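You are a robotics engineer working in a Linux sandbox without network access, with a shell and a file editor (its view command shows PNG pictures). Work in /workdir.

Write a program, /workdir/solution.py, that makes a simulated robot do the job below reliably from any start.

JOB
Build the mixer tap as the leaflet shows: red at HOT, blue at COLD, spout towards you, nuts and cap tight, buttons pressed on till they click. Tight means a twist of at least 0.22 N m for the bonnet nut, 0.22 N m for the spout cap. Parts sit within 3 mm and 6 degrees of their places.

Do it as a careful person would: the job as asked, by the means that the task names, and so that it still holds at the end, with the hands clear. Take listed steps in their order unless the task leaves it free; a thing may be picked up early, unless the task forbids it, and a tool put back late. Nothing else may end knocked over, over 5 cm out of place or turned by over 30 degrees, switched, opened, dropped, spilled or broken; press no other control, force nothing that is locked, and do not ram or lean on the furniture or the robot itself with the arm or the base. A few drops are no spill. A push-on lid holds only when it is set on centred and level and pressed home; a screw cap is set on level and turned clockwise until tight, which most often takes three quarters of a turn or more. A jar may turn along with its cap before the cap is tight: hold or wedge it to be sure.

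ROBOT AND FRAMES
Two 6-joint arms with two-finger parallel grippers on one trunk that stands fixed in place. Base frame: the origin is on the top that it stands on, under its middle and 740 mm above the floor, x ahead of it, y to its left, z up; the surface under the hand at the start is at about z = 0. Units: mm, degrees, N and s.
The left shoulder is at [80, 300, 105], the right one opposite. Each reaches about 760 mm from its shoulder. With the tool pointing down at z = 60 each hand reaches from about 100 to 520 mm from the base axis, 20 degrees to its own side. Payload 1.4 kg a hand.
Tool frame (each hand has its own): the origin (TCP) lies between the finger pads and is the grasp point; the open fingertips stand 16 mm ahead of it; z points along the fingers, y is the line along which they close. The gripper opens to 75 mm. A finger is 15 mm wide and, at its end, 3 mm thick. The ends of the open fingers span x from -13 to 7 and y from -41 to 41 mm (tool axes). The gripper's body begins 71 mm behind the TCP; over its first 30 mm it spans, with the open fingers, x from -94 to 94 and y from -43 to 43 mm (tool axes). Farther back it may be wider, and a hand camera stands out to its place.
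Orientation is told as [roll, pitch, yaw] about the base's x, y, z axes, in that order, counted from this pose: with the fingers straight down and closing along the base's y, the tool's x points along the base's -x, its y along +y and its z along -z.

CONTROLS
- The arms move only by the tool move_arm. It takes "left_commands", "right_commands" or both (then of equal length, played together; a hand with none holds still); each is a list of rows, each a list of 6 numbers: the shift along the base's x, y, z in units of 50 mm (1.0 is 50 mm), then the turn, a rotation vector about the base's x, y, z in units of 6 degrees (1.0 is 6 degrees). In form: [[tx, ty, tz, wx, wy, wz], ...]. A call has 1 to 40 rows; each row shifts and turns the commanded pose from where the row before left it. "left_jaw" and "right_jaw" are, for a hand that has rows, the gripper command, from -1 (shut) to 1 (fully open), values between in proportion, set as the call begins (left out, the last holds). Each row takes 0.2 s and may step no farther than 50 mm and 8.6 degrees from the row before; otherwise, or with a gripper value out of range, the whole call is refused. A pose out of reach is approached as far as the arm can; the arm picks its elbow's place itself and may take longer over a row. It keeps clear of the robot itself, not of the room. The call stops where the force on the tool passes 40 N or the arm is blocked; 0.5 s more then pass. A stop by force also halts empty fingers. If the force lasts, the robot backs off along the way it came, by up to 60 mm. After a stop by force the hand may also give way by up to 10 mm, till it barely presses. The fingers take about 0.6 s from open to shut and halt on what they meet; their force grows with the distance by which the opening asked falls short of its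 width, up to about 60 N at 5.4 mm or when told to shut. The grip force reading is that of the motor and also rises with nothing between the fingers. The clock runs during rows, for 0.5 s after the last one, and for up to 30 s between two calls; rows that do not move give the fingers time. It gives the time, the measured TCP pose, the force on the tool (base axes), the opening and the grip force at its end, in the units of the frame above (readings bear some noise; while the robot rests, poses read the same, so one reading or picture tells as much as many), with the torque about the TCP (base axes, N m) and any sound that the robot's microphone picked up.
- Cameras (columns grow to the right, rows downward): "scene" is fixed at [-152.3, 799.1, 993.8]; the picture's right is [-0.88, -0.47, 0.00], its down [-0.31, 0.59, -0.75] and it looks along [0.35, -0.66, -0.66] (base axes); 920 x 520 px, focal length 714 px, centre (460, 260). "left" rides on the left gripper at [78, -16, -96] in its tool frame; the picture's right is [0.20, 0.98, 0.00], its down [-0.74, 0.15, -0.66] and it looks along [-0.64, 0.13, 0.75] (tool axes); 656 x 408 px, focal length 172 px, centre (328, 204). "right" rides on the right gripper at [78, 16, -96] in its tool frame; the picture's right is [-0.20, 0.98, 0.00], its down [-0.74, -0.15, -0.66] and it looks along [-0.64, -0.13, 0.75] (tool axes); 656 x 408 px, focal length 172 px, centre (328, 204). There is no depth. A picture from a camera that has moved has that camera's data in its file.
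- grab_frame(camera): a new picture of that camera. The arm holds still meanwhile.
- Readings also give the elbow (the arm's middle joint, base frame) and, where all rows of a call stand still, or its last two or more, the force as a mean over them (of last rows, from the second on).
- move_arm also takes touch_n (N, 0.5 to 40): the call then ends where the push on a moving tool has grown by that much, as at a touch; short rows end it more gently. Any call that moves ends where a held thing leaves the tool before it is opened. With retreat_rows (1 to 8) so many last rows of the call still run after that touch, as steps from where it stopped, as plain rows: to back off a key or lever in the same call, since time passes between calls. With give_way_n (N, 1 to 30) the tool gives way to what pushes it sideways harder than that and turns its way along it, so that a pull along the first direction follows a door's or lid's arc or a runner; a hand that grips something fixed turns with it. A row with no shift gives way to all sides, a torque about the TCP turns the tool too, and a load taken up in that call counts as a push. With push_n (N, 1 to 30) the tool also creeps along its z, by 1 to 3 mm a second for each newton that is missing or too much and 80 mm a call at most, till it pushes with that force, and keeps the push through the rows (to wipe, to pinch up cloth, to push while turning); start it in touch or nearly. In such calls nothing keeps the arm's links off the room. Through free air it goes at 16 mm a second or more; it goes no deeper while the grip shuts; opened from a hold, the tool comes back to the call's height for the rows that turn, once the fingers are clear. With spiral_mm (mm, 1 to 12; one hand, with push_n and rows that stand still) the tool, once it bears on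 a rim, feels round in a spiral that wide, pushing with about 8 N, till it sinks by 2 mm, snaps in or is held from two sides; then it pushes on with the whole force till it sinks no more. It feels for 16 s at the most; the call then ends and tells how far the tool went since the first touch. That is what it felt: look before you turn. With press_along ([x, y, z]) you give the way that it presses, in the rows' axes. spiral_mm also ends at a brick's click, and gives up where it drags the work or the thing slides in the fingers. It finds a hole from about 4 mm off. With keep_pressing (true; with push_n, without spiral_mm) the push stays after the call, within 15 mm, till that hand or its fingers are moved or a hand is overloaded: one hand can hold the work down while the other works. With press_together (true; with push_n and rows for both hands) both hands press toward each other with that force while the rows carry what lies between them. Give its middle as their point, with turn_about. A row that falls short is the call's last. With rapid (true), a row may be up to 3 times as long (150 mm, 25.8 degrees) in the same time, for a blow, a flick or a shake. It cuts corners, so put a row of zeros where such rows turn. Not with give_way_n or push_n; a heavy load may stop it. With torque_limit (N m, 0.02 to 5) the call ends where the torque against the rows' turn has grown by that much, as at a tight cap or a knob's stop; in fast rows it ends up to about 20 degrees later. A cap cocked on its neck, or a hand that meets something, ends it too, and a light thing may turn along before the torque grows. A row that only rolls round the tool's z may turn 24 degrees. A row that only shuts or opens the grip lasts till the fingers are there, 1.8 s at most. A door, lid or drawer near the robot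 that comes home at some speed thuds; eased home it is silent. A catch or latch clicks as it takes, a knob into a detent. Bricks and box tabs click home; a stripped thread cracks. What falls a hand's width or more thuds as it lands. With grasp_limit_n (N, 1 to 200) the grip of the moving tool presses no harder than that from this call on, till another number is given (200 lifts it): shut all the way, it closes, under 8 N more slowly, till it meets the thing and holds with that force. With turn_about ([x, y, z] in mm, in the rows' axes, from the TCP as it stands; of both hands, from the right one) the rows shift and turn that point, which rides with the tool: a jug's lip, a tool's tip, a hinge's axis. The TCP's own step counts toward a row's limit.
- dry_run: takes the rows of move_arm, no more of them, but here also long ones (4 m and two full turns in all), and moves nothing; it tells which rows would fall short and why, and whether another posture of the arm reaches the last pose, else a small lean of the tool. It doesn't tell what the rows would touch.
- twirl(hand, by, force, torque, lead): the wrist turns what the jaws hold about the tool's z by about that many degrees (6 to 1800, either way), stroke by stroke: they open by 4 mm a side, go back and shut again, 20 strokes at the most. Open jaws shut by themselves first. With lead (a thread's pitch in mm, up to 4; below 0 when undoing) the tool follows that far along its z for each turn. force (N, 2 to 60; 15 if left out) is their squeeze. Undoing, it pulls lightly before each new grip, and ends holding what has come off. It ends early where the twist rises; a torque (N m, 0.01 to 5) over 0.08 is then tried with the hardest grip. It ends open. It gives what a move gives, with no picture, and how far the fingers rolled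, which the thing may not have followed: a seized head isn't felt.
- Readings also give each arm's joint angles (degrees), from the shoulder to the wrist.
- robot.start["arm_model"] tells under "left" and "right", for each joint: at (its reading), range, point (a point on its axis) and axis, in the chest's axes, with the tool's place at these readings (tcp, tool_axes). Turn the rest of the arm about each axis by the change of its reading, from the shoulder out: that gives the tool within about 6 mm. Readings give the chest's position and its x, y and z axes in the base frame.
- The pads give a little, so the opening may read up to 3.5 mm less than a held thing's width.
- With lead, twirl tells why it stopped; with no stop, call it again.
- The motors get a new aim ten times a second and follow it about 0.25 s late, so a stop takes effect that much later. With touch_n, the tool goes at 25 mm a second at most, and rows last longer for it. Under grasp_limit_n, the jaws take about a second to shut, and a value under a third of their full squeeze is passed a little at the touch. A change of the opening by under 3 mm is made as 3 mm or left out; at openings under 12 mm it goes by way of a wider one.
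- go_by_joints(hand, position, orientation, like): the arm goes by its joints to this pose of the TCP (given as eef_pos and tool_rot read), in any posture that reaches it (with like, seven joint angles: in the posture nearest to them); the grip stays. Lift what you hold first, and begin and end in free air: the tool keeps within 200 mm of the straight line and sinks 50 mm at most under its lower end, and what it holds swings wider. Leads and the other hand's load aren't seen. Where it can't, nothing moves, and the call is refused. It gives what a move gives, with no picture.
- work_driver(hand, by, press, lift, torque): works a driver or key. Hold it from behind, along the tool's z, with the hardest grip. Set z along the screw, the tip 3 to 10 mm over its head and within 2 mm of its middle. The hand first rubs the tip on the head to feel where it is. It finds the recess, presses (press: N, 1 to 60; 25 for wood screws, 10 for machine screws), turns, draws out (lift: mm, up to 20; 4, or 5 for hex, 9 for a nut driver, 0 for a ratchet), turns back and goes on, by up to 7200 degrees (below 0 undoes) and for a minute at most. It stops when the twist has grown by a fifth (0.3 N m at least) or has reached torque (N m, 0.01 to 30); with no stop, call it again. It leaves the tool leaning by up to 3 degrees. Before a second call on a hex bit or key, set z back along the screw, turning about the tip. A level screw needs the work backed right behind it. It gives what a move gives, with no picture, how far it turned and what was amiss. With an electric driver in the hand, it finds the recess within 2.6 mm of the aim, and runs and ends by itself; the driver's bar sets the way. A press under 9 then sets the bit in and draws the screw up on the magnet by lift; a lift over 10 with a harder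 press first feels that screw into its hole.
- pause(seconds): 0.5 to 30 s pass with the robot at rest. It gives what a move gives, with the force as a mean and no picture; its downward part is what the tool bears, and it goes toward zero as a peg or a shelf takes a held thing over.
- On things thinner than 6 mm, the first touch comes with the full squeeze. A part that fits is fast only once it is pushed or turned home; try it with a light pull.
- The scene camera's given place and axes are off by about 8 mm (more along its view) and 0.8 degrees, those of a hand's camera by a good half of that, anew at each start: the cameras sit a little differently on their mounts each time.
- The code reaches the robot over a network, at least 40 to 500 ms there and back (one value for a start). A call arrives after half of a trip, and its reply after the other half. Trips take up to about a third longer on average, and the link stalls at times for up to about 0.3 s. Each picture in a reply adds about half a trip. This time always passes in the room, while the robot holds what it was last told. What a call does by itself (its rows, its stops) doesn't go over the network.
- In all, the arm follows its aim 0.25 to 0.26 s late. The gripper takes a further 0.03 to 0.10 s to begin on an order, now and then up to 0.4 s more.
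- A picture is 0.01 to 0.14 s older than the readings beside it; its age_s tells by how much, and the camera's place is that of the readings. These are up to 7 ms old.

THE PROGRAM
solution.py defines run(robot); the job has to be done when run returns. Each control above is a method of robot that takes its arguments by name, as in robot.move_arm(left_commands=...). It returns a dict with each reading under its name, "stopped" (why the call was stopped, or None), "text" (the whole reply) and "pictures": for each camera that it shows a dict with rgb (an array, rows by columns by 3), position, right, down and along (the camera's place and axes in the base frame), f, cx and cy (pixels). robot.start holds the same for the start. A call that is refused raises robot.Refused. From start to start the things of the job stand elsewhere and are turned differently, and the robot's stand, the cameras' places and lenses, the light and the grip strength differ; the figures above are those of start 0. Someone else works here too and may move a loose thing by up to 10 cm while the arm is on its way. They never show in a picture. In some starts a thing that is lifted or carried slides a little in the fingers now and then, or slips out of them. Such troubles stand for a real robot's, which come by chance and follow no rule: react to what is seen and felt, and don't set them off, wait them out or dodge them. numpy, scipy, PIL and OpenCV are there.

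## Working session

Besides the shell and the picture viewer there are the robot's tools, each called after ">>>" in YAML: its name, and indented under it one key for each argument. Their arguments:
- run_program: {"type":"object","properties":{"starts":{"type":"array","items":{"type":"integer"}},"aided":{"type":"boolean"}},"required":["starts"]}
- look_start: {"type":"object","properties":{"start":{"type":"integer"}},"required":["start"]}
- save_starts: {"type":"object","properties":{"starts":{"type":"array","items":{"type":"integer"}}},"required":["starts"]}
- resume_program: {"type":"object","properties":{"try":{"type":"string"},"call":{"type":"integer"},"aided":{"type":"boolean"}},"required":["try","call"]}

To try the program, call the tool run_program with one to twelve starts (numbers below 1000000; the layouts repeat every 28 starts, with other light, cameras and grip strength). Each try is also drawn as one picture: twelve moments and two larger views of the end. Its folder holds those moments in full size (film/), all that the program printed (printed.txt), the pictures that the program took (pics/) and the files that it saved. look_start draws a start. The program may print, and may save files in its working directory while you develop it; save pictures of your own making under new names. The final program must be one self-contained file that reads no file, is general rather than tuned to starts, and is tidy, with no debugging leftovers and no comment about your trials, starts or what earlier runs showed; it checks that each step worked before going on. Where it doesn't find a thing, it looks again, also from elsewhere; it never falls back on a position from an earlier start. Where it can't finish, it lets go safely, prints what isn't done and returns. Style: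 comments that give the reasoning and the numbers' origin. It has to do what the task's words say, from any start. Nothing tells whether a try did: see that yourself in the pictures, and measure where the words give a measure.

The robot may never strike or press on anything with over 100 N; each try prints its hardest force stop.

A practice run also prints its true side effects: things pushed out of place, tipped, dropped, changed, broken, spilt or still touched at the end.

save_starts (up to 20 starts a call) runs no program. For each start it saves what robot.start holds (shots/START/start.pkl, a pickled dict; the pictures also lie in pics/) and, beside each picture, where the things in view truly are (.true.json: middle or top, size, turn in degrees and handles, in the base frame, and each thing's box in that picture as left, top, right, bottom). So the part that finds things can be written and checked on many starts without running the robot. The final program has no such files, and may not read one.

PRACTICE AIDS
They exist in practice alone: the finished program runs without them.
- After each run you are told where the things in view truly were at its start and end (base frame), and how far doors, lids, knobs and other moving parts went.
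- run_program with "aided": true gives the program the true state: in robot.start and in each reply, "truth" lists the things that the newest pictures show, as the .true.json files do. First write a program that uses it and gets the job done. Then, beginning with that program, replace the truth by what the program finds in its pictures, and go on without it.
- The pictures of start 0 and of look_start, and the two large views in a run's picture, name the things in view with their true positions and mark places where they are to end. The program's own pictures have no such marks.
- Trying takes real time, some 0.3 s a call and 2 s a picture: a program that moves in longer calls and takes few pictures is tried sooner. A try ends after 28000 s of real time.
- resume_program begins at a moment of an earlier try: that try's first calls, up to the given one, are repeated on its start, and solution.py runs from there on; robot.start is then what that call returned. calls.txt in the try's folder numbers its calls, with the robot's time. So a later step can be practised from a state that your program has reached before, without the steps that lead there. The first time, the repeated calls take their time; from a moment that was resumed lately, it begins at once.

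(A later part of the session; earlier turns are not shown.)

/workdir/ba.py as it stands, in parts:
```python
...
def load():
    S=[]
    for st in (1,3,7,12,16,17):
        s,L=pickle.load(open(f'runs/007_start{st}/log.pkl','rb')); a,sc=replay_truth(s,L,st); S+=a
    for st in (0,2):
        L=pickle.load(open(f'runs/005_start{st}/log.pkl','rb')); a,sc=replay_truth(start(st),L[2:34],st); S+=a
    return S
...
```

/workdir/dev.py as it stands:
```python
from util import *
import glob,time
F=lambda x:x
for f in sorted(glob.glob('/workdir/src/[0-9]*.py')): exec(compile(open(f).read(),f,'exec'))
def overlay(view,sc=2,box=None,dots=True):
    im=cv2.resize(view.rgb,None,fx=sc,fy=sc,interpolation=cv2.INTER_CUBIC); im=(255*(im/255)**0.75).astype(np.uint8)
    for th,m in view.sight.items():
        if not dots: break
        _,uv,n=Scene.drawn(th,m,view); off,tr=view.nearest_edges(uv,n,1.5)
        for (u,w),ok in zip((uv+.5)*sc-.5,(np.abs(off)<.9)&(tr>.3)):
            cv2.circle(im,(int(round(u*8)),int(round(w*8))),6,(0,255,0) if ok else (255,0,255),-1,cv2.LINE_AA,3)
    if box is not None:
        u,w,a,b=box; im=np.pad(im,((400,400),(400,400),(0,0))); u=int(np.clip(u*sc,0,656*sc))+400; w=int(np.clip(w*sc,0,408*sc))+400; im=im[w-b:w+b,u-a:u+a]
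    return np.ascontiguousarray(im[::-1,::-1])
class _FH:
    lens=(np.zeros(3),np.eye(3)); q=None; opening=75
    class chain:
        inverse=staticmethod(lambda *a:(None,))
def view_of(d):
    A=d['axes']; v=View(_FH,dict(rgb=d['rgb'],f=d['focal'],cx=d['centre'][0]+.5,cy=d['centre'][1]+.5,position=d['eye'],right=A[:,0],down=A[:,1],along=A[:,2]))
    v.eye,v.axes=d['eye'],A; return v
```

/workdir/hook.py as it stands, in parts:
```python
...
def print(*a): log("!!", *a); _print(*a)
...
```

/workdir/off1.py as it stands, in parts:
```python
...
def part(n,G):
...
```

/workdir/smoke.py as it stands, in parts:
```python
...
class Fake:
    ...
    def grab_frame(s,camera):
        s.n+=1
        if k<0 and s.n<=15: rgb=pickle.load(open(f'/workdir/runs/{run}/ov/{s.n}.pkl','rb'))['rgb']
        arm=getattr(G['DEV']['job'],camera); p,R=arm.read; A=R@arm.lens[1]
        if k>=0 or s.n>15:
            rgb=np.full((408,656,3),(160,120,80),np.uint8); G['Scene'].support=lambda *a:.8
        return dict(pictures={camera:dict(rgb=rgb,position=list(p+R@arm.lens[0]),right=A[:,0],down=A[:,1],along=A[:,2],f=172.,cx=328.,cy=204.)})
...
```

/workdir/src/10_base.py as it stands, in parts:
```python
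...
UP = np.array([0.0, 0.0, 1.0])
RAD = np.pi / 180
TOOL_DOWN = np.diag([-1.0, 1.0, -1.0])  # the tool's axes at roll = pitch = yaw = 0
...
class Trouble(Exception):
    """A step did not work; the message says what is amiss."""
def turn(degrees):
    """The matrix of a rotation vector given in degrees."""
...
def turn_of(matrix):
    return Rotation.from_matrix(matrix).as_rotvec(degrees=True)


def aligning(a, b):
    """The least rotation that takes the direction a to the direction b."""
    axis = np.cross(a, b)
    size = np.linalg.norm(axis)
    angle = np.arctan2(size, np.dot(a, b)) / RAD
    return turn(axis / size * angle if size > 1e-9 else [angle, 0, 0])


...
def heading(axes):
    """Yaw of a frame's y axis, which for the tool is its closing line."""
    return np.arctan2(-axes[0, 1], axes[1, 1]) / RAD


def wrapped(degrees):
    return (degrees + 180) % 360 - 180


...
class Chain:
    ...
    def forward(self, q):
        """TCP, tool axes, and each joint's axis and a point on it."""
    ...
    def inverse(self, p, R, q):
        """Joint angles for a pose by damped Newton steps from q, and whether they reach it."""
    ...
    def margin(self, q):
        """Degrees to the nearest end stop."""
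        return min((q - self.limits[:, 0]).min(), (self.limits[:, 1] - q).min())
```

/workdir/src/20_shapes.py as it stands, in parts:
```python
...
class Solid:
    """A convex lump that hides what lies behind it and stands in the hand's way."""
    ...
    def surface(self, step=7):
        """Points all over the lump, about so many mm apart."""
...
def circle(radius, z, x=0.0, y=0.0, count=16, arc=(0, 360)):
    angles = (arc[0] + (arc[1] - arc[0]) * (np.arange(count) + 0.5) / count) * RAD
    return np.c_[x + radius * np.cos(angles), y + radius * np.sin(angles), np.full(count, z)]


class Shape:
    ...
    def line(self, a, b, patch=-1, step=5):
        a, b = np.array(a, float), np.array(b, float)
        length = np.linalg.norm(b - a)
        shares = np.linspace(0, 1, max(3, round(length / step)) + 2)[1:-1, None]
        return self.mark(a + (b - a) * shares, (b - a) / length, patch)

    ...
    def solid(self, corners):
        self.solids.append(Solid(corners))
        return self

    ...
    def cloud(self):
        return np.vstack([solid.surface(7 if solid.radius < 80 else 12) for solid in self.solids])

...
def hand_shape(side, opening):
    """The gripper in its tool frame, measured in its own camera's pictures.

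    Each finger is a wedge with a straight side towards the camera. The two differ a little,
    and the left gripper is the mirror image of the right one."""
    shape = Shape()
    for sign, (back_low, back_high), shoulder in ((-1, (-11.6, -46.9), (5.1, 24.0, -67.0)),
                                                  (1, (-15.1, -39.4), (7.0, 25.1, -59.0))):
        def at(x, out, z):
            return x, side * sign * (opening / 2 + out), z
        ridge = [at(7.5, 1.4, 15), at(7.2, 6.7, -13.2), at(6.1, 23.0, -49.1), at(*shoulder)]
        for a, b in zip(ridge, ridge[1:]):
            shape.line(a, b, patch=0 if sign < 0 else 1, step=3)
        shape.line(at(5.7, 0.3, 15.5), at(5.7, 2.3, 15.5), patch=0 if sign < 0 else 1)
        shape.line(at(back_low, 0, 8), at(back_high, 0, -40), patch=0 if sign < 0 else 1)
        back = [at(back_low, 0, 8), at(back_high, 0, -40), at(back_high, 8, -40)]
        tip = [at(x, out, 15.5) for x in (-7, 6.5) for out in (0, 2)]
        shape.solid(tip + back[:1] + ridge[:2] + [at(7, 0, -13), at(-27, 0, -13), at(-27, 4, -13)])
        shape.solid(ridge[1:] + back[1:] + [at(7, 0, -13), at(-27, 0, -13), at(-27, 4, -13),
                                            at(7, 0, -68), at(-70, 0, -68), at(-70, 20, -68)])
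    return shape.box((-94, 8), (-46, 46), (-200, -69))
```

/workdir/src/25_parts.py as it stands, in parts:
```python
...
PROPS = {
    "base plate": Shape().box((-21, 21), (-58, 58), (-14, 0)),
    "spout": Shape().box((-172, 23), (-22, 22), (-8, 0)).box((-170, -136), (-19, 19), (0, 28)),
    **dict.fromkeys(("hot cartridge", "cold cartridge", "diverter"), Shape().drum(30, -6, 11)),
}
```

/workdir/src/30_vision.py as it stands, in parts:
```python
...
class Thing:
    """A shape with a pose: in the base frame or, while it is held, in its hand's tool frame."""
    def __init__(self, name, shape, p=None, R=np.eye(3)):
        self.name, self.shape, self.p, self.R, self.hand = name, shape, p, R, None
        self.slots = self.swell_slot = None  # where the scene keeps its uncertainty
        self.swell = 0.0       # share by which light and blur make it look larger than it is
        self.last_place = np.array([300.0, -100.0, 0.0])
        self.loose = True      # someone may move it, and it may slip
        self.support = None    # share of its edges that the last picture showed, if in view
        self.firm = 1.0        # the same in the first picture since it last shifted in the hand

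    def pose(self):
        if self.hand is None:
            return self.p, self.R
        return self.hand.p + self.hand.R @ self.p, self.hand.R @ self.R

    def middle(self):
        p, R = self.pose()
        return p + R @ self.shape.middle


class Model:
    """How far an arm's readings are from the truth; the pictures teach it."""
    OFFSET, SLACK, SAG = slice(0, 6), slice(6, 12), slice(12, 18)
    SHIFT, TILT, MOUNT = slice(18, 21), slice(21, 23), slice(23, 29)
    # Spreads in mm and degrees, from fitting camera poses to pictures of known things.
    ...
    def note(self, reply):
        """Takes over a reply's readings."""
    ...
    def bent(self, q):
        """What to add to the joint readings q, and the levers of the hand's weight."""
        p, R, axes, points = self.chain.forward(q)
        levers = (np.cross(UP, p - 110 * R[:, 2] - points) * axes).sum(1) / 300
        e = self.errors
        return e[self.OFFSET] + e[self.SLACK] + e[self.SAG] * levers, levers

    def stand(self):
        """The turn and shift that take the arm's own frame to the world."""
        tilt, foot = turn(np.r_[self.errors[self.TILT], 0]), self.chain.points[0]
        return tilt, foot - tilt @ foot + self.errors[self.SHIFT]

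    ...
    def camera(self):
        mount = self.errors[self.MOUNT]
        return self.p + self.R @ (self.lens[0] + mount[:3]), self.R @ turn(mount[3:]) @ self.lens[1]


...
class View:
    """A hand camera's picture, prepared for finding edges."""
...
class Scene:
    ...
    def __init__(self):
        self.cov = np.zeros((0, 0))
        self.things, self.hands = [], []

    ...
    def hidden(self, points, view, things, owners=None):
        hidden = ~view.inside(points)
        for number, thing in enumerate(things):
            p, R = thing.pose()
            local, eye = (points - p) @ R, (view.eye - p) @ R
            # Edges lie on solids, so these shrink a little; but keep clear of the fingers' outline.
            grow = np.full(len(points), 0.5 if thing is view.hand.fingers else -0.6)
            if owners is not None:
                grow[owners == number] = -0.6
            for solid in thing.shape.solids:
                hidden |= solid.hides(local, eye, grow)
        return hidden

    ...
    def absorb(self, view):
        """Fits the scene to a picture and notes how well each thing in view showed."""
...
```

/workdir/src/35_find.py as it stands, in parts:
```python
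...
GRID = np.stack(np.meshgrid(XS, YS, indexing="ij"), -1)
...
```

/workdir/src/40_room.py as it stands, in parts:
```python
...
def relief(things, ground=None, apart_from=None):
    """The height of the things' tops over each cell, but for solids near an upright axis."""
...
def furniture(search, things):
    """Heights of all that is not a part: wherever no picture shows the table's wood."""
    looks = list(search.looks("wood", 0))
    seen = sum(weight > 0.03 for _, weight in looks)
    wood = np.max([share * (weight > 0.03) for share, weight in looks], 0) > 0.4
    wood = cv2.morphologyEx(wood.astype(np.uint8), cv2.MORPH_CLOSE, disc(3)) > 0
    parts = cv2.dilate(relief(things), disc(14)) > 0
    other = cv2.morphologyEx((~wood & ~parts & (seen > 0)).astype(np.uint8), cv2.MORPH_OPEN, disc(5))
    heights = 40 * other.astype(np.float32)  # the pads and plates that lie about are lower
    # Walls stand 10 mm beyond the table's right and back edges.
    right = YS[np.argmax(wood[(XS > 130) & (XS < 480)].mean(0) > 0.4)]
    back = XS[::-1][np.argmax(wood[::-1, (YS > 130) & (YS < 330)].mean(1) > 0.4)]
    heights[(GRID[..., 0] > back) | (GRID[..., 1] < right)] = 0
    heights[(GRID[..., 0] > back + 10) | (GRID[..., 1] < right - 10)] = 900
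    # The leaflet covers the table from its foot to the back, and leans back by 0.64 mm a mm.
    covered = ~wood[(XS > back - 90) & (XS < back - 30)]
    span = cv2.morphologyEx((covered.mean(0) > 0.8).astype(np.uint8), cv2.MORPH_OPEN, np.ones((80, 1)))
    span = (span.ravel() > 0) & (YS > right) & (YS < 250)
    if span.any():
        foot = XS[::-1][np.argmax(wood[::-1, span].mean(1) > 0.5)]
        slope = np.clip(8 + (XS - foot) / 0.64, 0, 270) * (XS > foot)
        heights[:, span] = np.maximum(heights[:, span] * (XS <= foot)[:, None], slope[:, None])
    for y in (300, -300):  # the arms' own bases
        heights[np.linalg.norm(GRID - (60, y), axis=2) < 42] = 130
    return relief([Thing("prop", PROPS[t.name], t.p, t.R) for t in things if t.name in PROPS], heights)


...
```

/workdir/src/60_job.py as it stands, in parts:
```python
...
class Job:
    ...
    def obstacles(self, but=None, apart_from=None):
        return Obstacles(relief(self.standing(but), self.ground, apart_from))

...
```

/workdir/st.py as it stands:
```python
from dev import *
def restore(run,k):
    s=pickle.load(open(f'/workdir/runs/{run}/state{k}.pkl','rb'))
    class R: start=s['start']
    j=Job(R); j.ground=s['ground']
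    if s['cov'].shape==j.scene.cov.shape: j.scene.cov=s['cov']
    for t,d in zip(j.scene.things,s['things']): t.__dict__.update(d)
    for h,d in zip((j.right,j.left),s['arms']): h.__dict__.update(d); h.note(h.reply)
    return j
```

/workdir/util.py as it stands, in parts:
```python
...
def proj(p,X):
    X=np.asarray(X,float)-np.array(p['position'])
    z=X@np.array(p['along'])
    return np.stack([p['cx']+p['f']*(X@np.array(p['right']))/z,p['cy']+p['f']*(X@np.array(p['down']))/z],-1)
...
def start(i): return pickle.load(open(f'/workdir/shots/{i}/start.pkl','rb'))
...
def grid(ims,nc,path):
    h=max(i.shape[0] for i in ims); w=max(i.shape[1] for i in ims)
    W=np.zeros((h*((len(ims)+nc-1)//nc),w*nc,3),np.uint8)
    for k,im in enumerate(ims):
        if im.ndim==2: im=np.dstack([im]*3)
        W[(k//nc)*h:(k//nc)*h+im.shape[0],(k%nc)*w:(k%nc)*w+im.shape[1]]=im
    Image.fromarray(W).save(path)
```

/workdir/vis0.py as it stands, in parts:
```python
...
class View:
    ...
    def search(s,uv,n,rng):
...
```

>>> run_program:
  starts: [0]

```text
start 0: the program ran to its end; ended at 448 s after 1501 calls; force stops 0; side effects: none; picture: runs/013_start0/film.png
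truly, at the start (base frame, mm): base plate middle [346.0, 127.0, 17.0], turned 0.0 degrees; deck cover middle [319.0, 34.0, 8.0], turned -2.0 degrees; valve seat middle [247.0, -67.0, 5.0], turned -112.0 degrees; bell cover middle [436.0, -212.0, 17.0], turned -94.0 degrees; tap knob middle [406.0, 213.0, 12.0], turned -86.0 degrees; bearing ring middle [179.0, -267.0, 4.0], turned -93.0 degrees; valve seat middle [207.0, -111.0, 5.0], turned -82.0 degrees; cold cartridge middle [275.0, 231.0, 39.0], turned -77.0 degrees; bell cover middle [428.0, -311.0, 17.0], turned -74.0 degrees; tap knob middle [492.0, 201.0, 12.0], turned -78.0 degrees; bearing ring middle [243.0, -336.0, 4.0], turned -85.0 degrees; diverter middle [226.0, 219.0, 21.0], turned -77.0 degrees; spout middle [482.0, -395.0, 40.0], turned -89.0 degrees; bonnet nut middle [426.0, -40.0, 7.0], turned -89.0 degrees; hot button middle [175.0, -201.0, 6.0], turned -121.0 degrees; bonnet nut middle [411.0, -146.0, 7.0], turned -92.0 degrees
truly, at the end (base frame, mm): base plate middle [346.0, 127.0, 17.0], turned 0.0 degrees; deck cover middle [319.0, 34.0, 8.0], turned -2.0 degrees; valve seat middle [247.0, -67.0, 5.0], turned -112.0 degrees; bell cover middle [436.0, -212.0, 17.0], turned -94.0 degrees; tap knob middle [406.0, 213.0, 12.0], turned -86.0 degrees; bearing ring middle [179.0, -267.0, 4.0], turned -93.0 degrees; valve seat middle [207.0, -111.0, 5.0], turned -82.0 degrees; cold cartridge middle [275.0, 231.0, 39.0], turned -77.0 degrees; bell cover middle [428.0, -311.0, 17.0], turned -74.0 degrees; tap knob middle [492.0, 201.0, 12.0], turned -78.0 degrees; bearing ring middle [243.0, -336.0, 4.0], turned -85.0 degrees; diverter middle [226.0, 219.0, 21.0], turned -77.0 degrees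; spout middle [482.0, -395.0, 40.0], turned -89.0 degrees; bonnet nut middle [426.0, -40.0, 7.0], turned -89.0 degrees; hot button middle [175.0, -201.0, 6.0], turned -121.0 degrees; bonnet nut middle [411.0, -146.0, 7.0], turned -92.0 degrees
```

```bash
cd /workdir && export OMP_NUM_THREADS=1 && python3 - <<'E'
from st import *
D=pickle.load(open('runs/013_start0/dry.pkl','rb'))
D=[d for d in D if 'every row' in d[-1] or 'short: row 3 (' in d[-1]]
bad=np.array(['every row' not in d[-1] for d in D]); print(bad.sum(),len(D))
ims=[]
for sel in [lambda d:d[0][2]<45 and d[4]==0,lambda d:d[0][2]<45 and d[4]<0,lambda d:d[0][2]<45 and d[4]>0,lambda d:45<d[0][2]<90 and d[4]==0,lambda d:90<d[0][2]<125 and d[4]==0,lambda d:125<d[0][2] and d[4]==0]:
    im=np.full((330,500,3),255,np.uint8)
    for r in range(70,180,10): cv2.line(im,(0,330-(r-70)*3),(500,330-(r-70)*3),(220,220,220)); cv2.putText(im,str(r),(0,330-(r-70)*3),0,.35,(0,0,0))
    for d,b in zip(D,bad):
        if sel(d): cv2.circle(im,(int(250+2*d[3]),int(330-3*(np.hypot(d[0][0]-60,d[0][1]+300)-70))),3,(255,0,0) if b else (0,160,0),-1)
    ims.append(im)
grid(ims,3,'v/a.png')
E
```

```text
670 1500
```

View /workdir/v/a.png

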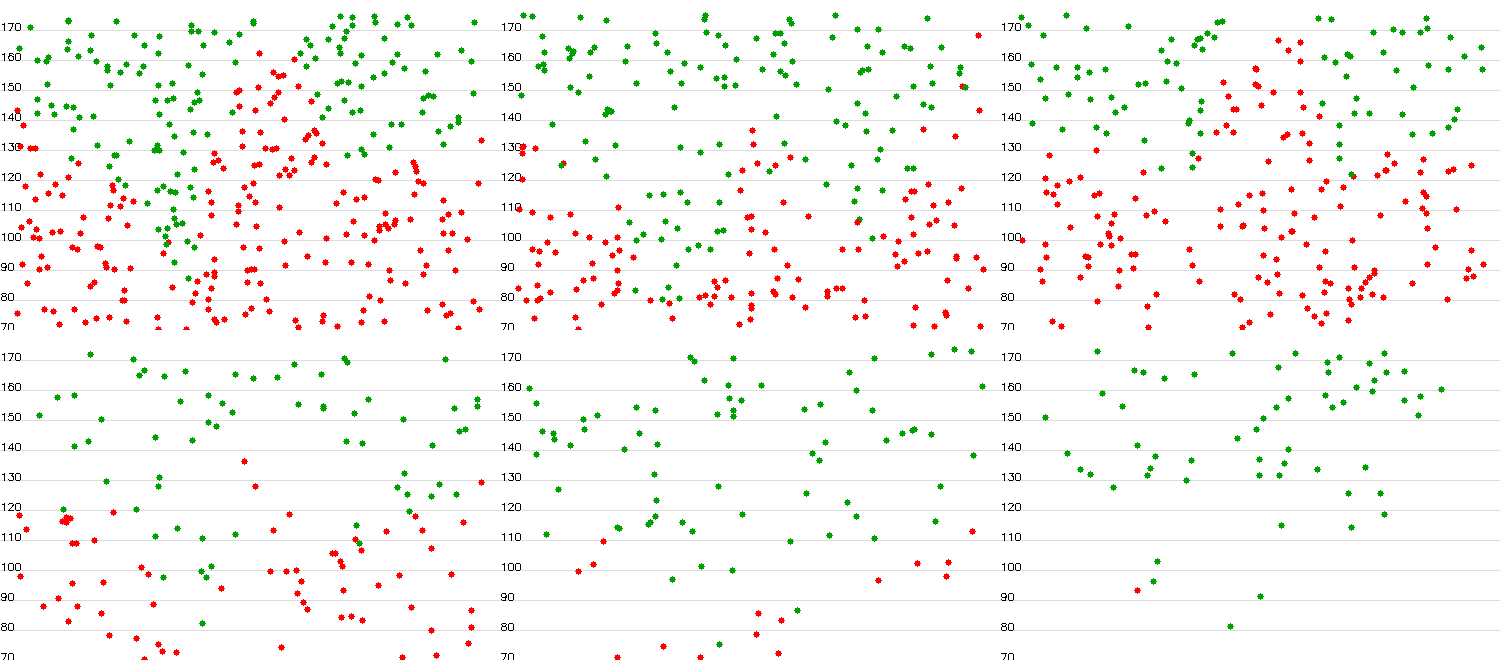

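```bash
cd /workdir && export OMP_NUM_THREADS=1 && python3 - <<'E'
from dev import *
ims=[]
for s in (0,5,9):
  st=start(s); pic=st['pictures']['scene']
  for h,side in (('right',1),('left',-1)):
    p=np.array(st[h+'_eef_pos']); R=Rotation.from_euler('xyz',st[h+'_tool_rot'],degrees=True).as_matrix()@TOOL_DOWN
    c=proj(pic,p+R@(0,0,-70)); k=260/150*np.linalg.norm(p-pic['position'])/1200
    M=np.array([[k,0,130-k*c[0]],[0,k,130-k*c[1]]])*2; im=cv2.warpAffine(pic['rgb'],M,(520,520),flags=cv2.INTER_CUBIC); im=(255*(im/255)**.5).astype(np.uint8)
    for so in hand_shape(side,75).solids:
        for q in proj(pic,so.corners@R.T+p)@M[:,:2].T+M[:,2]: cv2.circle(im,tuple(np.round(q).astype(int)),2,(0,255,0),-1)
    ims.append(im)
grid(ims[:3],3,'v/a.png')
print([f for f in sorted(glob.glob('runs/011_start17/film/*'))])
E
```

```text
['runs/011_start17/film/00_0s.png', 'runs/011_start17/film/01_38s.png', 'runs/011_start17/film/02_81s.png', 'runs/011_start17/film/03_104s.png', 'runs/011_start17/film/04_147s.png', 'runs/011_start17/film/05_210s.png', 'runs/011_start17/film/06_329s.png', 'runs/011_start17/film/07_486s.png', 'runs/011_start17/film/08_686s.png', 'runs/011_start17/film/09_803s.png', 'runs/011_start17/film/10_940s.png', 'runs/011_start17/film/11_1063s.png']
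```

View /workdir/v/a.png

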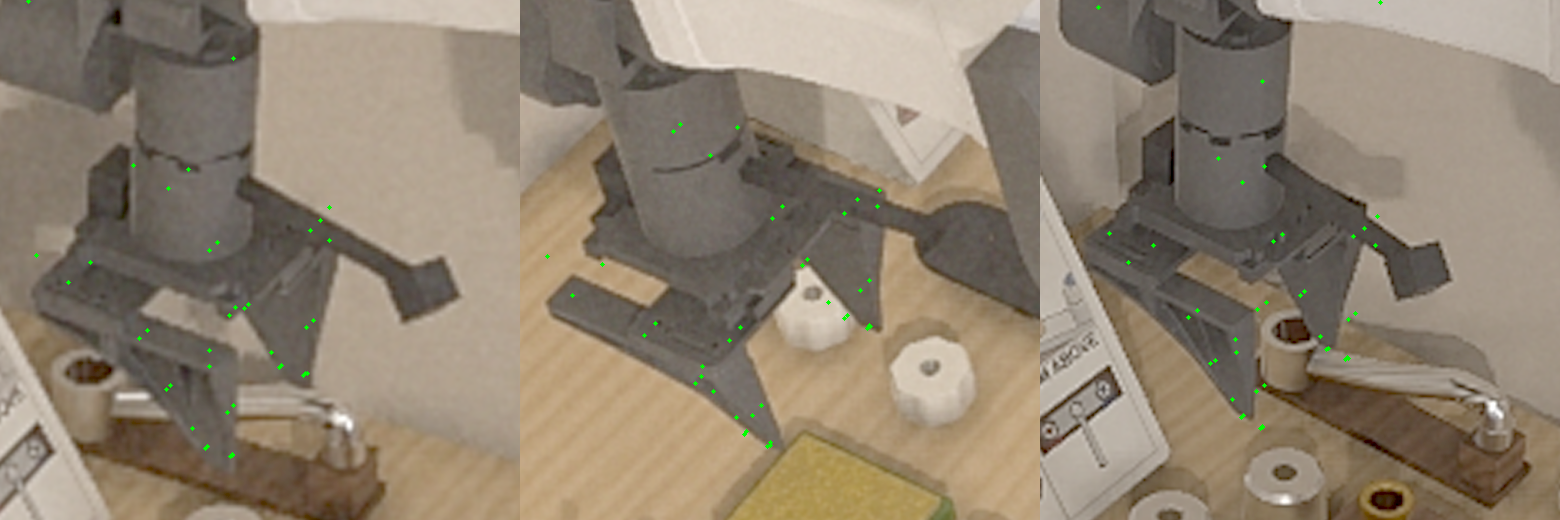

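View /workdir/runs/011_start17/film/10_940s.png

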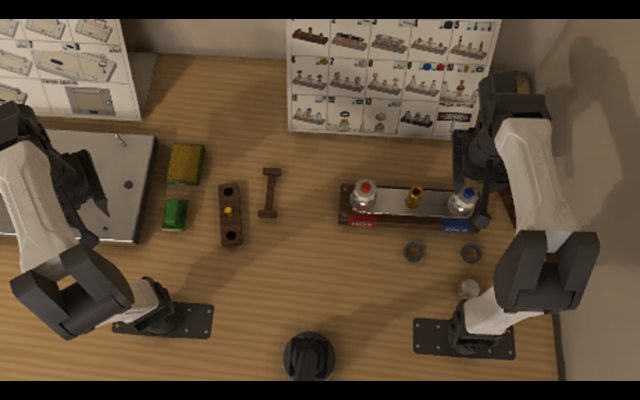

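```bash
cd /workdir && export OMP_NUM_THREADS=1 && python3 - <<'E'
s=open('src/20_shapes.py').read()
s=s.replace('''at(7, 0, -68), at(-70, 0, -68), at(-70, 20, -68)])
''','''at(7, 0, -68), at(-70, 0, -68), at(-70, 20, -68)])
        shape.solid([at(x, out, z) for x in (-96, -50) for out in (0, 25) for z in (-54, -70)])
''').replace("Each finger is a wedge with a straight side towards the camera. The two differ a little,\n    and the left gripper is the mirror image of the right one.","Each finger is a wedge on a bar, with a straight side towards the camera. The two differ a\n    little, and the left gripper is the mirror image of the right one.")
open('src/20_shapes.py','w').write(s)
E
python3 - <<'E'
from st import *
from scipy.optimize import differential_evolution as de
D=pickle.load(open('runs/013_start0/dry.pkl','rb'))+pickle.load(open('runs/012_start0/dry.pkl','rb'))
D=[d for d in D if 'every row' in d[-1] or 'short: row 3 (' in d[-1]]
bad=np.array(['every row' not in d[-1] for d in D])
j=restore('011_start17',13); a=j.right
cl=hand_shape(1,75).cloud[::3]
P=np.array([d[0] for d in D]); R=np.array([d[1] for d in D]); PT=np.array([a.chain.forward(d[2])[3] for d in D])
C=np.einsum('nij,kj->nki',R,cl)+P[:,None]
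def seg(P,A,B):
    t=np.clip(((P-A)*(B-A)).sum(-1)/((B-A)**2).sum(-1),0,1); return np.linalg.norm(P-A-t[...,None]*(B-A),axis=-1)
rad=np.linalg.norm(C[...,:2]-(60,-300),axis=-1)
dh=np.linalg.norm(C-PT[:,None,1],axis=-1).min(1); du=seg(C,PT[:,None,1],PT[:,None,2]).min(1); db=np.where(C[...,2]<90,rad,999).min(1)
def feats(x):
    cam=P+R@x[:3]; return np.c_[np.linalg.norm(cam-PT[:,1],axis=1)-x[3],seg(cam,PT[:,1],PT[:,2])-x[4],dh-x[5],du-x[6],db-x[7]]
def cost(x):
    m=feats(x).min(1); return np.log1p(np.exp(np.clip(np.where(bad,m,-m)/2,-30,30))).sum()
r=de(cost,[(70,100),(0,35),(-125,-85),(20,100),(0,80),(0,80),(0,70),(0,80)],seed=0,maxiter=120,popsize=12,tol=1e-3); m=feats(r.x).min(1)
print(r.x,r.fun,[(t,(bad&(m>t)).sum(),(~bad&(m<=t)).sum()) for t in (0,2,4,6,9,12)],np.bincount(feats(r.x).argmin(1)[bad]))
E
```

```text
[ 79.5  18.8 -86.5  62.8  39.3  48.3  37.   46. ] 159.2568326877007 [(0, np.int64(28), np.int64(27)), (2, np.int64(16), np.int64(58)), (4, np.int64(7), np.int64(91)), (6, np.int64(5), np.int64(124)), (9, np.int64(3), np.int64(180)), (12, np.int64(3), np.int64(244))] [251  23 502   0   4]
```

```bash
cd /workdir && grep -h "LOOK.*do/mount" runs/011_start*/log.txt | sed -e 's/  */ /g; s/ hd .*//; s/ LOOK [0-9]* do.mount //; s/\[ /[/g; s/ \]/]/g' | sort -s -k1,2 | awk '{k=$1" "$2; if (k!=p) printf "\n%s: ",k; p=k; $1="";$2=""; gsub(/sup |at |tilt /,""); printf "%s;",$0}' | cut -c1-420; echo; grep -h "tighten 0" runs/011_start*/log.txt | grep -o "rolled.*" | cut -c1-90 | sort | uniq -c | sort -rn | head -14; grep -h "LOOK.*tighten" runs/011_start1/log.txt | cut -c1-110; grep -h "tighten 0" runs/011_start1/log.txt | sed 's/{.*}//' | cut -c1-170
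```

```text
base plate:   0.79 [0. -0. 29.4] [-1.7 -0.5];  0.78 [0.2 -0.2 29.8] [0. -0.2];  0.69 [0.5 -0.1 29.4] [-1. -0.2];  0.81 [0. -0.3 30.4] [-0.9 0.];
bearing ring:   0.83 [-0. -0. 50.8] [0.2 -0.8];  0.76 [-0.1 -0.1 51.] [-0.2 -0.6];
bell cover:   0.76 [-0.4 100.3 50.9] [0.6 -0.1];  0.75 [0.5 -100.1 50.5] [0.7 -0.4];  0.76 [0.6 99.9 50.7] [0.1 0.1];  0.8 [-0.4 -100.5 51.3] [0.5 -0.1];  0.82 [-0.5 99.8 50.2] [0.4 0.5];  0.78 [0.2 -99.7 50.3] [0.9 -0.1];  0.82 [-0.6 99.6 50.8] [0.2 0.4];  0.76 [-0.8 -99.6 51.5] [0.5 0.2];
bonnet nut:   0.77 [-0. 99.7 65.8] [0.1 0.1];  0.85 [-0.2 -100. 65.9] [0.2 -0.];  0.83 [-0.1 99.7 66.] [0.2 -0.];  0.75 [-0.2 -99.8 66.] [0.1 -0.2];  0.78 [-0.1 99.8 65.8] [0.2 0.];  0.71 [-0.1 -99.7 66.] [0.1 -0.2];  0.77 [-0.1 99.8 65.9] [0. -0.1];  0.77 [-0.1 -100. 65.9] [0.1 -0.1];
cold button:   0.84 [0.3 -99.7 107.8] [0.2 -0.5];  0.88 [0.3 -99.9 108.3] [0. -0.5];  0.85 [1.2 -100.2 108.6] [-0. -0.5];  0.79 [0.9 -100. 108.1] [-0.1 -0.4];
cold cartridge:   0.9 [-1.2 -99.5 50.9] [-1.6 0.2];  0.88 [-0.9 -99.9 49.4] [-0.7 0.2];  0.56 [8.6 -100. 45.8] [-5.4 -0.9];  0.78 [2.5 -100.1 46.9] [-0.5 0.];
deck cover:   0.83 [-0.4 0.6 35.6] [-1. 0.5];  0.88 [0.1 0.4 35.3] [-0.8 0.5];  0.79 [0.1 0.8 35.4] [-1.2 0.6];  0.87 [-0.3 0.8 35.] [-1.2 0.4];
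diverter sup:   0.83 [-0.5 1.1 80.6] [0.3 0.3];  0.72 [-0.2 0.9 80.5] [0.4 0.6];  0.56 [-0.4 0.6 79.6] [-0.3 0.5];  0.83 [0.3 -0.7 80.5] [0.1 -0.4];
hot button:   0.74 [0.5 100.3 109.2] [-0. -0.7];  0.7 [0.3 100. 108.7] [0.6 -0.3];  0.8 [0.3 100.4 108.8] [0.2 -0.9];  0.88 [0.4 100.1 108.1] [0.3 -0.4];
hot cartridge:   0.69 [2.7 102.1 45.2] [0.2 -0.2];  0.69 [-1. 99.4 50.5] [-1.8 -1.5];  0.73 [-2.1 98.5 50.5] [-0.7 -0.6];  0.73 [-0.9 99.1 48.9] [-0.2 -0.1];
spout sup:   0.73 [-0.2 0.4 59.7] [-1.5 -0.3];  0.73 [-1.7 0.4 58.7] [1.7 -1.];
tap knob:   0.71 [2.1 101.4 83.4] [-0.9 -0.3];  0.76 [-0.5 -99.2 85.] [-0.2 -0.8];  0.65 [1.7 100.9 83.6] [-0.2 -1.2];  0.63 [-0.8 -99.3 86.4] [0. -0.3];  0.78 [-2.6 97.9 85.9] [0.8 0.5];  0.72 [1.1 -100. 84.8] [-0.9 -0.5];  0.75 [-0.2 99.9 84.9] [0.2 -0.6];  0.75 [0.3 -99.6 85.4] [-0.7 -0.3];
valve seat:   None [0. 100. 38.] [0. 0.];  None [-0. -100. 38.] [0. 0.];  None [-0. 100. 38.] [0. 0.];  None [-0. -100. 38.] [0. 0.];  None [-0. 100. 38.] [0. 0.];  None [-0. -100. 38.] [0. 0.];  None [0. 100. 38.] [0. 0.];  None [0. -100. 38.] [0. 0.];

     24 rolled: 360.0 strokes: 4
      4 rolled: 34.0 strokes: 2 stopped: the twist at the wrist rose to the torque asked for
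      1 rolled: 36.0 strokes: 2 stopped: the twist at the wrist rose to the torque asked for
      1 rolled: 33.0 strokes: 2 stopped: the twist at the wrist rose to the torque asked for
      1 rolled: 26.0 strokes: 2 stopped: the twist at the wrist rose to the torque asked for
      1 rolled: 24.0 strokes: 2 stopped: the twist at the wrist rose to the torque asked for
  LOOK 106 mount/tighten bonnet nut sup 0.75 at [-0.4 99.5 70.6] tilt [ 0.4 -0.1] hd -29.8 sw -0.23 
  LOOK 107 mount/tighten bonnet nut sup 0.8 at [-0.1 99.7 68.9] tilt [ 0.2 -0.1] hd -0.0 sw -0.23 
  LOOK 108 mount/tighten bonnet nut sup 0.84 at [-0.1 99.6 67.4] tilt [ 0.1 -0. ] hd -0.0 sw -0.23 
  LOOK 109 mount/tighten bonnet nut sup 0.76 at [-0.1 99.6 66. ] tilt [0.2 0. ] hd 0.0 sw -0.22 
  LOOK 129 mount/tighten bonnet nut sup 0.74 at [ -1.2 -99.6  71.6] tilt [ 0.5 -0.2] hd -75.2 sw -0.29 
  LOOK 130 mount/tighten bonnet nut sup 0.79 at [ -0.6 -99.8  69.5] tilt [ 0.1 -0.1] hd -0.0 sw -0.28 
  LOOK 131 mount/tighten bonnet nut sup 0.76 at [ -0.4 -99.8  67.8] tilt [ 0.1 -0.1] hd -0.0 sw -0.28 
  LOOK 132 mount/tighten bonnet nut sup 0.72 at [ -0.4 -99.9  66.2] tilt [ 0.1 -0.2] hd -0.0 sw -0.27 
  490 #282 r mount/tighten 0  tcp [  1.9 104.1  88.2] F [-0.3  0.3  0.1] w 57.3 g 0.1 fingers rolled: 360.0 strokes: 4
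  524 #286 r mount/tighten 0  tcp [  0.3 103.1  83.8] F [-0.2 -0.4 -0.4] w 57.3 g 0.1 fingers rolled: 360.0 strokes: 4
  559 #290 r mount/tighten 0  tcp [  0.8 101.   83.5] F [1.3 1.5 0.9] w 57.3 g 0.1 fingers rolled: 360.0 strokes: 4
  578 #294 r mount/tighten 0  tcp [-0.  99.4 83.1] F [0.9 0.9 0.5] w 56.6 g 0.0 fingers rolled: 34.0 strokes: 2 stopped: the twist at the wrist rose to the torque asked f
  698 #352 r mount/tighten 0  tcp [  2.2 -99.   85.6] F [-0.2 -0.2 -0.7] w 57.3 g 0.1 fingers rolled: 360.0 strokes: 4
  734 #357 r mount/tighten 0  tcp [  2.2 -97.8  83.9] F [-0.7 -0.2 -1.7] w 57.3 g 0.0 fingers rolled: 360.0 strokes: 4
  771 #361 r mount/tighten 0  tcp [  0.6 -98.6  84.1] F [-1.7 -0.2 -0.5] w 57.3 g 0.1 fingers rolled: 360.0 strokes: 4
  791 #366 r mount/tighten 0  tcp [   0.1 -100.7   84.6] F [ 0.6  0.1 -0.7] w 56.9 g 0.0 fingers rolled: 34.0 strokes: 2 stopped: the twist at the wrist rose to the torqu
```

```bash
cd /workdir && export OMP_NUM_THREADS=1 && cp -r src src_v1 && python3 - <<'E'
from st import *
D=pickle.load(open('runs/013_start0/dry.pkl','rb'))+pickle.load(open('runs/012_start0/dry.pkl','rb'))
D=[d for d in D if 'every row' in d[-1] or 'short: row 3 (' in d[-1]]
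bad=np.array(['every row' not in d[-1] for d in D])
j=restore('011_start17',13); a=j.right
P=np.array([d[0] for d in D]); R=np.array([d[1] for d in D]); PT=np.array([a.chain.forward(d[2])[3] for d in D])
def seg(P,A,B):
    t=np.clip(((P-A)*(B-A)).sum(-1)/((B-A)**2).sum(-1),0,1); return np.linalg.norm(P-A-t[...,None]*(B-A),axis=-1)
for box in [((62,100),(2,34),(-125,-80)),((62,96),(4,32),(-120,-78)),((60,94),(4,32),(-120,-76))]:
  cl=np.vstack([hand_shape(1,75).cloud,Solid([(x,y,z) for x in box[0] for y in box[1] for z in box[2]]).surface(10)])
  C=np.einsum('nij,kj->nki',R,cl)+P[:,None]; dh=np.linalg.norm(C-PT[:,None,1],axis=-1).min(1); du=seg(C,PT[:,None,1],PT[:,None,2]).min(1)
  print(box,[((s,u),int((bad&(dh>s)&(du>u)).sum()),int((~bad&~((dh>s)&(du>u))).sum())) for s in (46,49,52) for u in (20,26,30)])
ok=(dh>49)&(du>26); print([(round(x),round(y),d[-1][83:105]) for x,y,d,b in zip(dh,du,D,bad&ok) if b])
E
```

```text
((62, 100), (2, 34), (-125, -80)) [((46, 20), 34, 36), ((46, 26), 33, 46), ((46, 30), 32, 54), ((49, 20), 12, 70), ((49, 26), 12, 80), ((49, 30), 12, 88), ((52, 20), 7, 119), ((52, 26), 7, 128), ((52, 30), 7, 136)]
((62, 96), (4, 32), (-120, -78)) [((46, 20), 38, 29), ((46, 26), 36, 33), ((46, 30), 35, 42), ((49, 20), 16, 60), ((49, 26), 15, 64), ((49, 30), 15, 73), ((52, 20), 8, 110), ((52, 26), 7, 113), ((52, 30), 7, 122)]
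((60, 94), (4, 32), (-120, -76)) [((46, 20), 35, 29), ((46, 26), 35, 34), ((46, 30), 34, 42), ((49, 20), 15, 59), ((49, 26), 15, 64), ((49, 30), 15, 72), ((52, 20), 7, 110), ((52, 26), 7, 114), ((52, 30), 7, 122)]
[(49, 49, 'rt by 3.0 mm and 0.0 d'), (50, 50, 'rt by 4.0 mm and 0.0 d'), (70, 70, 'rt by 11.0 mm and 0.0 '), (50, 50, 'rt by 11.0 mm and 0.0 '), (51, 51, 'rt by 10.0 mm and 0.0 '), (76, 76, 'rt by 4.0 mm and 0.0 d'), (49, 49, 'rt by 6.0 mm and 0.0 d'), (53, 50, 'rt by 11.0 mm and 0.0 '), (52, 52, 'rt by 4.0 mm and 0.0 d'), (55, 55, 'rt by 12.0 mm and 0.0 '), (51, 51, 'rt by 4.0 mm and 0.0 d'), (49, 49, 'rt by 4.0 mm and 0.0 d'), (66, 66, 'rt by 4.0 mm and 0.0 d'), (54, 54, 'rt by 4.0 mm and 0.0 d'), (54, 44, 'rt by 17.0 mm and 0.0 ')]
```

```bash
cd /workdir && export OMP_NUM_THREADS=1 && cat > src/50_arm.py <<'E'


# ---------------------------------------------------------------------------- moving

@lru_cache(None)
def hand_cloud(side, opening):
    camera = Solid([(x, side * y, z) for x in (60, 98) for y in (2, 34) for z in (-125, -78)])
    return np.vstack([hand_shape(side, opening).cloud, camera.surface(10)])


class Arm(Model):
    """Moves the tool to true poses: the model turns them into the readings to aim for."""
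    # Degrees by which friction leaves each joint short of its aim.
    FRICTION = np.array([0.1, 0.1, 0.1, 0.4, 0.5, 0.45])
    # dry_run objects where the hand comes this near to the shoulder's axis or to the upper arm's.
    SHOULDER, UPPER_ARM = 52, 22

    def __init__(self, robot, scene, name):
        super().__init__(scene, robot.start, name)
        self.robot, self.scene = robot, scene
        self.order = self.read  # the pose last commanded; rows are steps from it
        self.in_step = False    # whether that is known exactly: a stop leaves it anywhere near
        self.load, self.gripped = None, 0.0
        self.clicks = 0
        self.reply = robot.start

    def bearing(self, p):
        x, y, _ = p - self.chain.points[0]
        return np.arctan2(y, x) / RAD

    def joints_for(self, p, R, margin):
        """The joint readings at which the tool truly has this pose; None if out of reach."""
        tilt, shift = self.stand()
        bearing = self.bearing(p)
        seed = np.array([bearing, 20, 75, 65, 90, wrapped(bearing - heading(R))])
        q, reached = self.chain.inverse(tilt.T @ (p - shift), tilt.T @ R, seed)
        q = q - self.bent(q - self.bent(q)[0])[0]
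        return q if reached and self.chain.margin(q) > margin and q[2] > 15 else None

    def reaches(self, p, R, margin, opening=75):
        """Whether a pose is within the joints' ranges and keeps the hand off the arm itself."""
        q = self.joints_for(p, R, margin)
        if q is None:
            return False
        at, tool, _, (_, shoulder, elbow, *_) = self.chain.forward(q)
        points = hand_cloud(self.side, opening) @ tool.T + at
        return (distance(points, shoulder * (1, 1, 0), shoulder) > self.SHOULDER
                and distance(points, shoulder, elbow) > self.UPPER_ARM)

    def call(self, control, **arguments):
        self.reply = getattr(self.robot, control)(**arguments)
        self.note(self.reply)
        self.listen(self.reply)
        return self.reply

    def listen(self, reply):
        self.clicks += "snap" in reply["text"] or "click" in reply["text"]

    def lose_step(self):
        self.order, self.in_step = self.read, False

    def send(self, poses, rest=2, opening=None, **options):
        """Commands a list of poses, one a row, then rests for some rows; tells what stopped it."""
        rows, (p, R) = [], self.order
        for next_p, next_R in poses:
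            step = np.r_[(next_p - p) / 50, turn_of(next_R @ R.T) / 6]
            count = int(max(np.linalg.norm(step[:3]), np.linalg.norm(step[3:]) * 6 / 8.4) / 0.98) + 1
            rows += [(step / count).tolist()] * count
            p, R = next_p, next_R
        rows += [[0.0] * 6] * rest
        if opening is not None:
            options[self.name + "_jaw"] = float(np.clip(opening / 37.5 - 1, -1, 1))
        for first in range(0, len(rows), 40):
            reply = self.call("move_arm", **{self.name + "_commands": rows[first:first + 40]}, **options)
            stopped = reply["stopped"] or ("out of reach" if "out of reach" in reply["text"] else None)
            if self.load and ("left the tool" in reply["text"] or self.opening < self.gripped / 2):
                part, self.load = self.load, None
                part.lose()
                self.lose_step()
                raise Trouble(f"the {part.name} slipped out of the fingers")
            if stopped:
                self.lose_step()
                return stopped
        self.order = p, R
        return None

    def follow(self, poses, rest=2, **options):
        """Goes through true poses, leading each joint by its friction."""
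        last, orders = self.q, []
        for p, R in poses:
            q = self.joints_for(p, R, margin=-2)
            if q is None:
                raise Trouble(f"the {self.name} hand cannot reach {p.round()}")
            if np.abs(q - last).max() > 1e-6 or not orders:
                lead = self.FRICTION * np.tanh((q - last) / 0.15)
            ordered = np.clip(q + lead, *(self.chain.limits + (0.3, -0.3)).T)
            orders.append(self.chain.forward(ordered)[:2])
            last = q
        return self.send(orders, rest, **options)

    def go(self, poses, **options):
        """Follows poses through free air; where the arm ends up then tells what was commanded."""
        stopped = self.follow(poses, **options)
        if stopped:
            raise Trouble(f"the {self.name} hand was stopped on its way ({stopped})")
        missed = self.q - self.joints_for(*poses[-1], margin=-9)
        ordered = self.chain.inverse(*self.order, self.q)[0]
        self.order = self.chain.forward(ordered + missed * (0.3 if self.in_step else 0.9))[:2]
        self.in_step = True

    def rise(self, height, rest=2):
        self.go(self.line(self.p + height * UP, self.R, min(10, height / 2.5)), rest=rest)

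    def touch(self, p, R, force):
        """Goes slowly towards a pose until the push on the tool has grown by so many N."""
        step = min(5, np.linalg.norm(p - self.p) / 4 + 0.5)
        return self.follow(self.line(p, R, step), touch_n=force) is not None

    def push(self, force, rows, **options):
        """Presses straight down; the arm's own control then decides what is commanded."""
        self.send([], rest=rows, push_n=force, press_along=[0, 0, -1], **options)
        self.lose_step()

    def settle(self, p, R, within=0.5, tries=3):
        """Corrects the pose until the fingertips are near enough to it."""
        for _ in range(tries):
            off = self.p - p + 12 * (self.R - R)[:, 2]
            if np.linalg.norm(off * (1, 1, 0.6)) < within:
                break
            self.go(self.line(p, R, 15))

    def line(self, p, R, step, start=None):
        """Poses on the straight way to a pose, step mm or a quarter as many degrees apart."""
        p0, R0 = start or (self.p, self.R)
        spin = turn_of(R @ R0.T)
        count = int(max(np.linalg.norm(p - p0), 4 * np.linalg.norm(spin)) / step) + 1
        return [(p0 + (p - p0) * k / count, turn(spin * k / count) @ R0) for k in range(1, count + 1)]

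    def route(self, p, R, obstacles, opening=None):
        """Up, across above the obstacles, and down to a pose; if need be, on a bow away from the walls."""
        opening = min(75, 2 * np.ceil(max(self.opening, opening or 0) / 2))
        yaws = [self.bearing(at) + wrapped(heading(axes) - self.bearing(at))
                for at, axes in ((self.p, self.R), (p, R))]
        first, last = turn(-yaws[0] * UP) @ self.R, turn(-yaws[1] * UP) @ R
        spin = turn_of(last @ first.T)
        length = max(np.linalg.norm((p - self.p)[:2]), 4 * abs(yaws[1] - yaws[0]), 4 * np.linalg.norm(spin))
        inwards = ((290, -150 * self.side, 0) - (p + self.p) / 2) * (1, 1, 0)
        for bow in (0, 40, 80, 130):
            shares = np.linspace(0, 1, int((length + 2 * bow) / 14) + 2)[:, None]
            places = self.p + (p - self.p) * shares + bow * np.sin(np.pi * shares) * unit(inwards)
            levels = [turn((yaws[0] + (yaws[1] - yaws[0]) * s) * UP) @ turn(spin * s) @ first
                      for s in shares[:, 0]]
            poses = self.crossing(places, levels, obstacles, opening)
            if poses:
                # A pose that is given twice lets the lagging arm catch up at a corner.
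                up = self.line(np.r_[self.p[:2], poses[0][0][2]], poses[0][1], 25)
                return up + up[-1:] + poses[2:-1:2] + poses[-1:] * 2 + self.line(p, R, 20, poses[-1])
        raise Trouble(f"the {self.name} hand finds no way to {p.round()}")

    def crossing(self, places, levels, obstacles, opening):
        """Lifts poses clear of the obstacles, or gives None. Where the wrist cannot point down
        at that height, the hand leans outwards."""
        cloud = hand_cloud(self.side, opening)
        if self.load:
            cloud = np.vstack([cloud, self.load.shape.cloud @ self.load.R.T + self.load.p])
        bearings = [turn(self.bearing(at) * UP) for at in places]
        apart = np.abs(np.subtract.outer(*[np.arange(len(places))] * 2))
        leans = np.zeros(len(places))
        for _ in range(14):
            axes = [turn(-lean * way[:, 1]) @ level for way, level, lean in zip(bearings, levels, leans)]
            needs, kept = [], []
            for at, tool, way in zip(places, axes, bearings):
                points = cloud @ tool.T + at
                lifts = [lift for lift in obstacles.lifts(points) if lift < 200]  # more is a wall
                beside = np.linalg.norm((points - self.chain.points[0] - 20 * way[:, 0])[:, :2], axis=1)
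                over = 107 + np.sqrt(np.maximum((self.SHOULDER + 2) ** 2 - beside ** 2, 0)) - points[:, 2]
                # At least 45 mm up: a part that was moved unnoticed is lower than that.
                needs.append(at[2] + max(*lifts, *over[beside < self.SHOULDER + 2], 45 - points[:, 2].min(), -999))
                kept.append(len(lifts))
            if min(kept) < max(1, min(3, kept[0], kept[-1])) and min(kept[1:]) < 3:
                return None
            needs = cv2.dilate(np.array(needs), np.ones((5, 1))).ravel()
            needs[0], needs[-1] = max(needs[0], places[0, 2]), max(needs[-1], places[-1, 2])
            tops = np.minimum(np.maximum.accumulate(needs), np.maximum.accumulate(needs[::-1])[::-1])
            poses = [(np.r_[at[:2], top], tool) for at, top, tool in zip(places, tops, axes)]
            short = np.array([self.joints_for(*pose, margin=0.5) is None for pose in poses])
            if not short.any():
                return poses if all(self.reaches(*pose, 0, opening) for pose in poses[2:-2]) else None
            leans = np.max(leans + 4 * short - 3 * apart, 1)
        return None

    def look(self):
        reply = self.robot.grab_frame(camera=self.name)
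        self.listen(reply)
        view = View(self, reply["pictures"][self.name])
        nudge = 0.4 * (view.tcp - self.read[0])  # each reading has its own noise, so only in part
        self.bias, self.read = self.bias + nudge, (self.read[0] + nudge, self.read[1])
        self.scene.absorb(view)
        return view
E
python3 - <<'E'
s=open('src/10_base.py').read()
s=s.replace('''def aligning(a, b):''','''def unit(vector):
    return vector / (np.linalg.norm(vector) + 1e-9)


def distance(points, a, b):
    """The least distance of some points from the straight line between a and b."""
    shares = np.clip((points - a) @ (b - a) / ((b - a) @ (b - a)), 0, 1)
    return np.linalg.norm(points - a - shares[:, None] * (b - a), axis=1).min()


def aligning(a, b):''')
open('src/10_base.py','w').write(s)
s=open('src/30_vision.py').read()
s=s.replace('''        return p + R @ self.shape.middle

''','''        return p + R @ self.shape.middle

    def lose(self):
        self.last_place, self.p, self.hand = self.pose()[0], None, None
        self.loose, self.sought = True, False

''',1)
s=s.replace('''        self.loose = True      # someone may move it, and it may slip
''','''        self.loose = True      # someone may move it, and it may slip
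        self.sought = False    # whether it has been looked for since it was lost
        self.failed = []       # yaws at which a hand did not get hold of it
''')
s=s.replace("self.things, self.hands = [], []","self.things, self.hands, self.props = [], [], []")
s=s.replace("for number, thing in enumerate(things):\n            p, R = thing.pose()\n            local","for number, thing in enumerate(things + self.props):\n            p, R = thing.pose()\n            local")
open('src/30_vision.py','w').write(s)
s=open('src/40_room.py').read()
s=s.replace('''    for y in (300, -300):  # the arms' own bases
        heights[np.linalg.norm(GRID - (60, y), axis=2) < 42] = 130
    return relief([Thing("prop", PROPS[t.name], t.p, t.R) for t in things if t.name in PROPS], heights)''','''    for y in (300, -300):  # the arms' own bases; Arm.reaches keeps clear of what is higher
        heights[np.linalg.norm(GRID - (60, y), axis=2) < 42] = 60
    return relief(search.scene.props, heights)''')
open('src/40_room.py','w').write(s)
E
```

```text
(no output)
```

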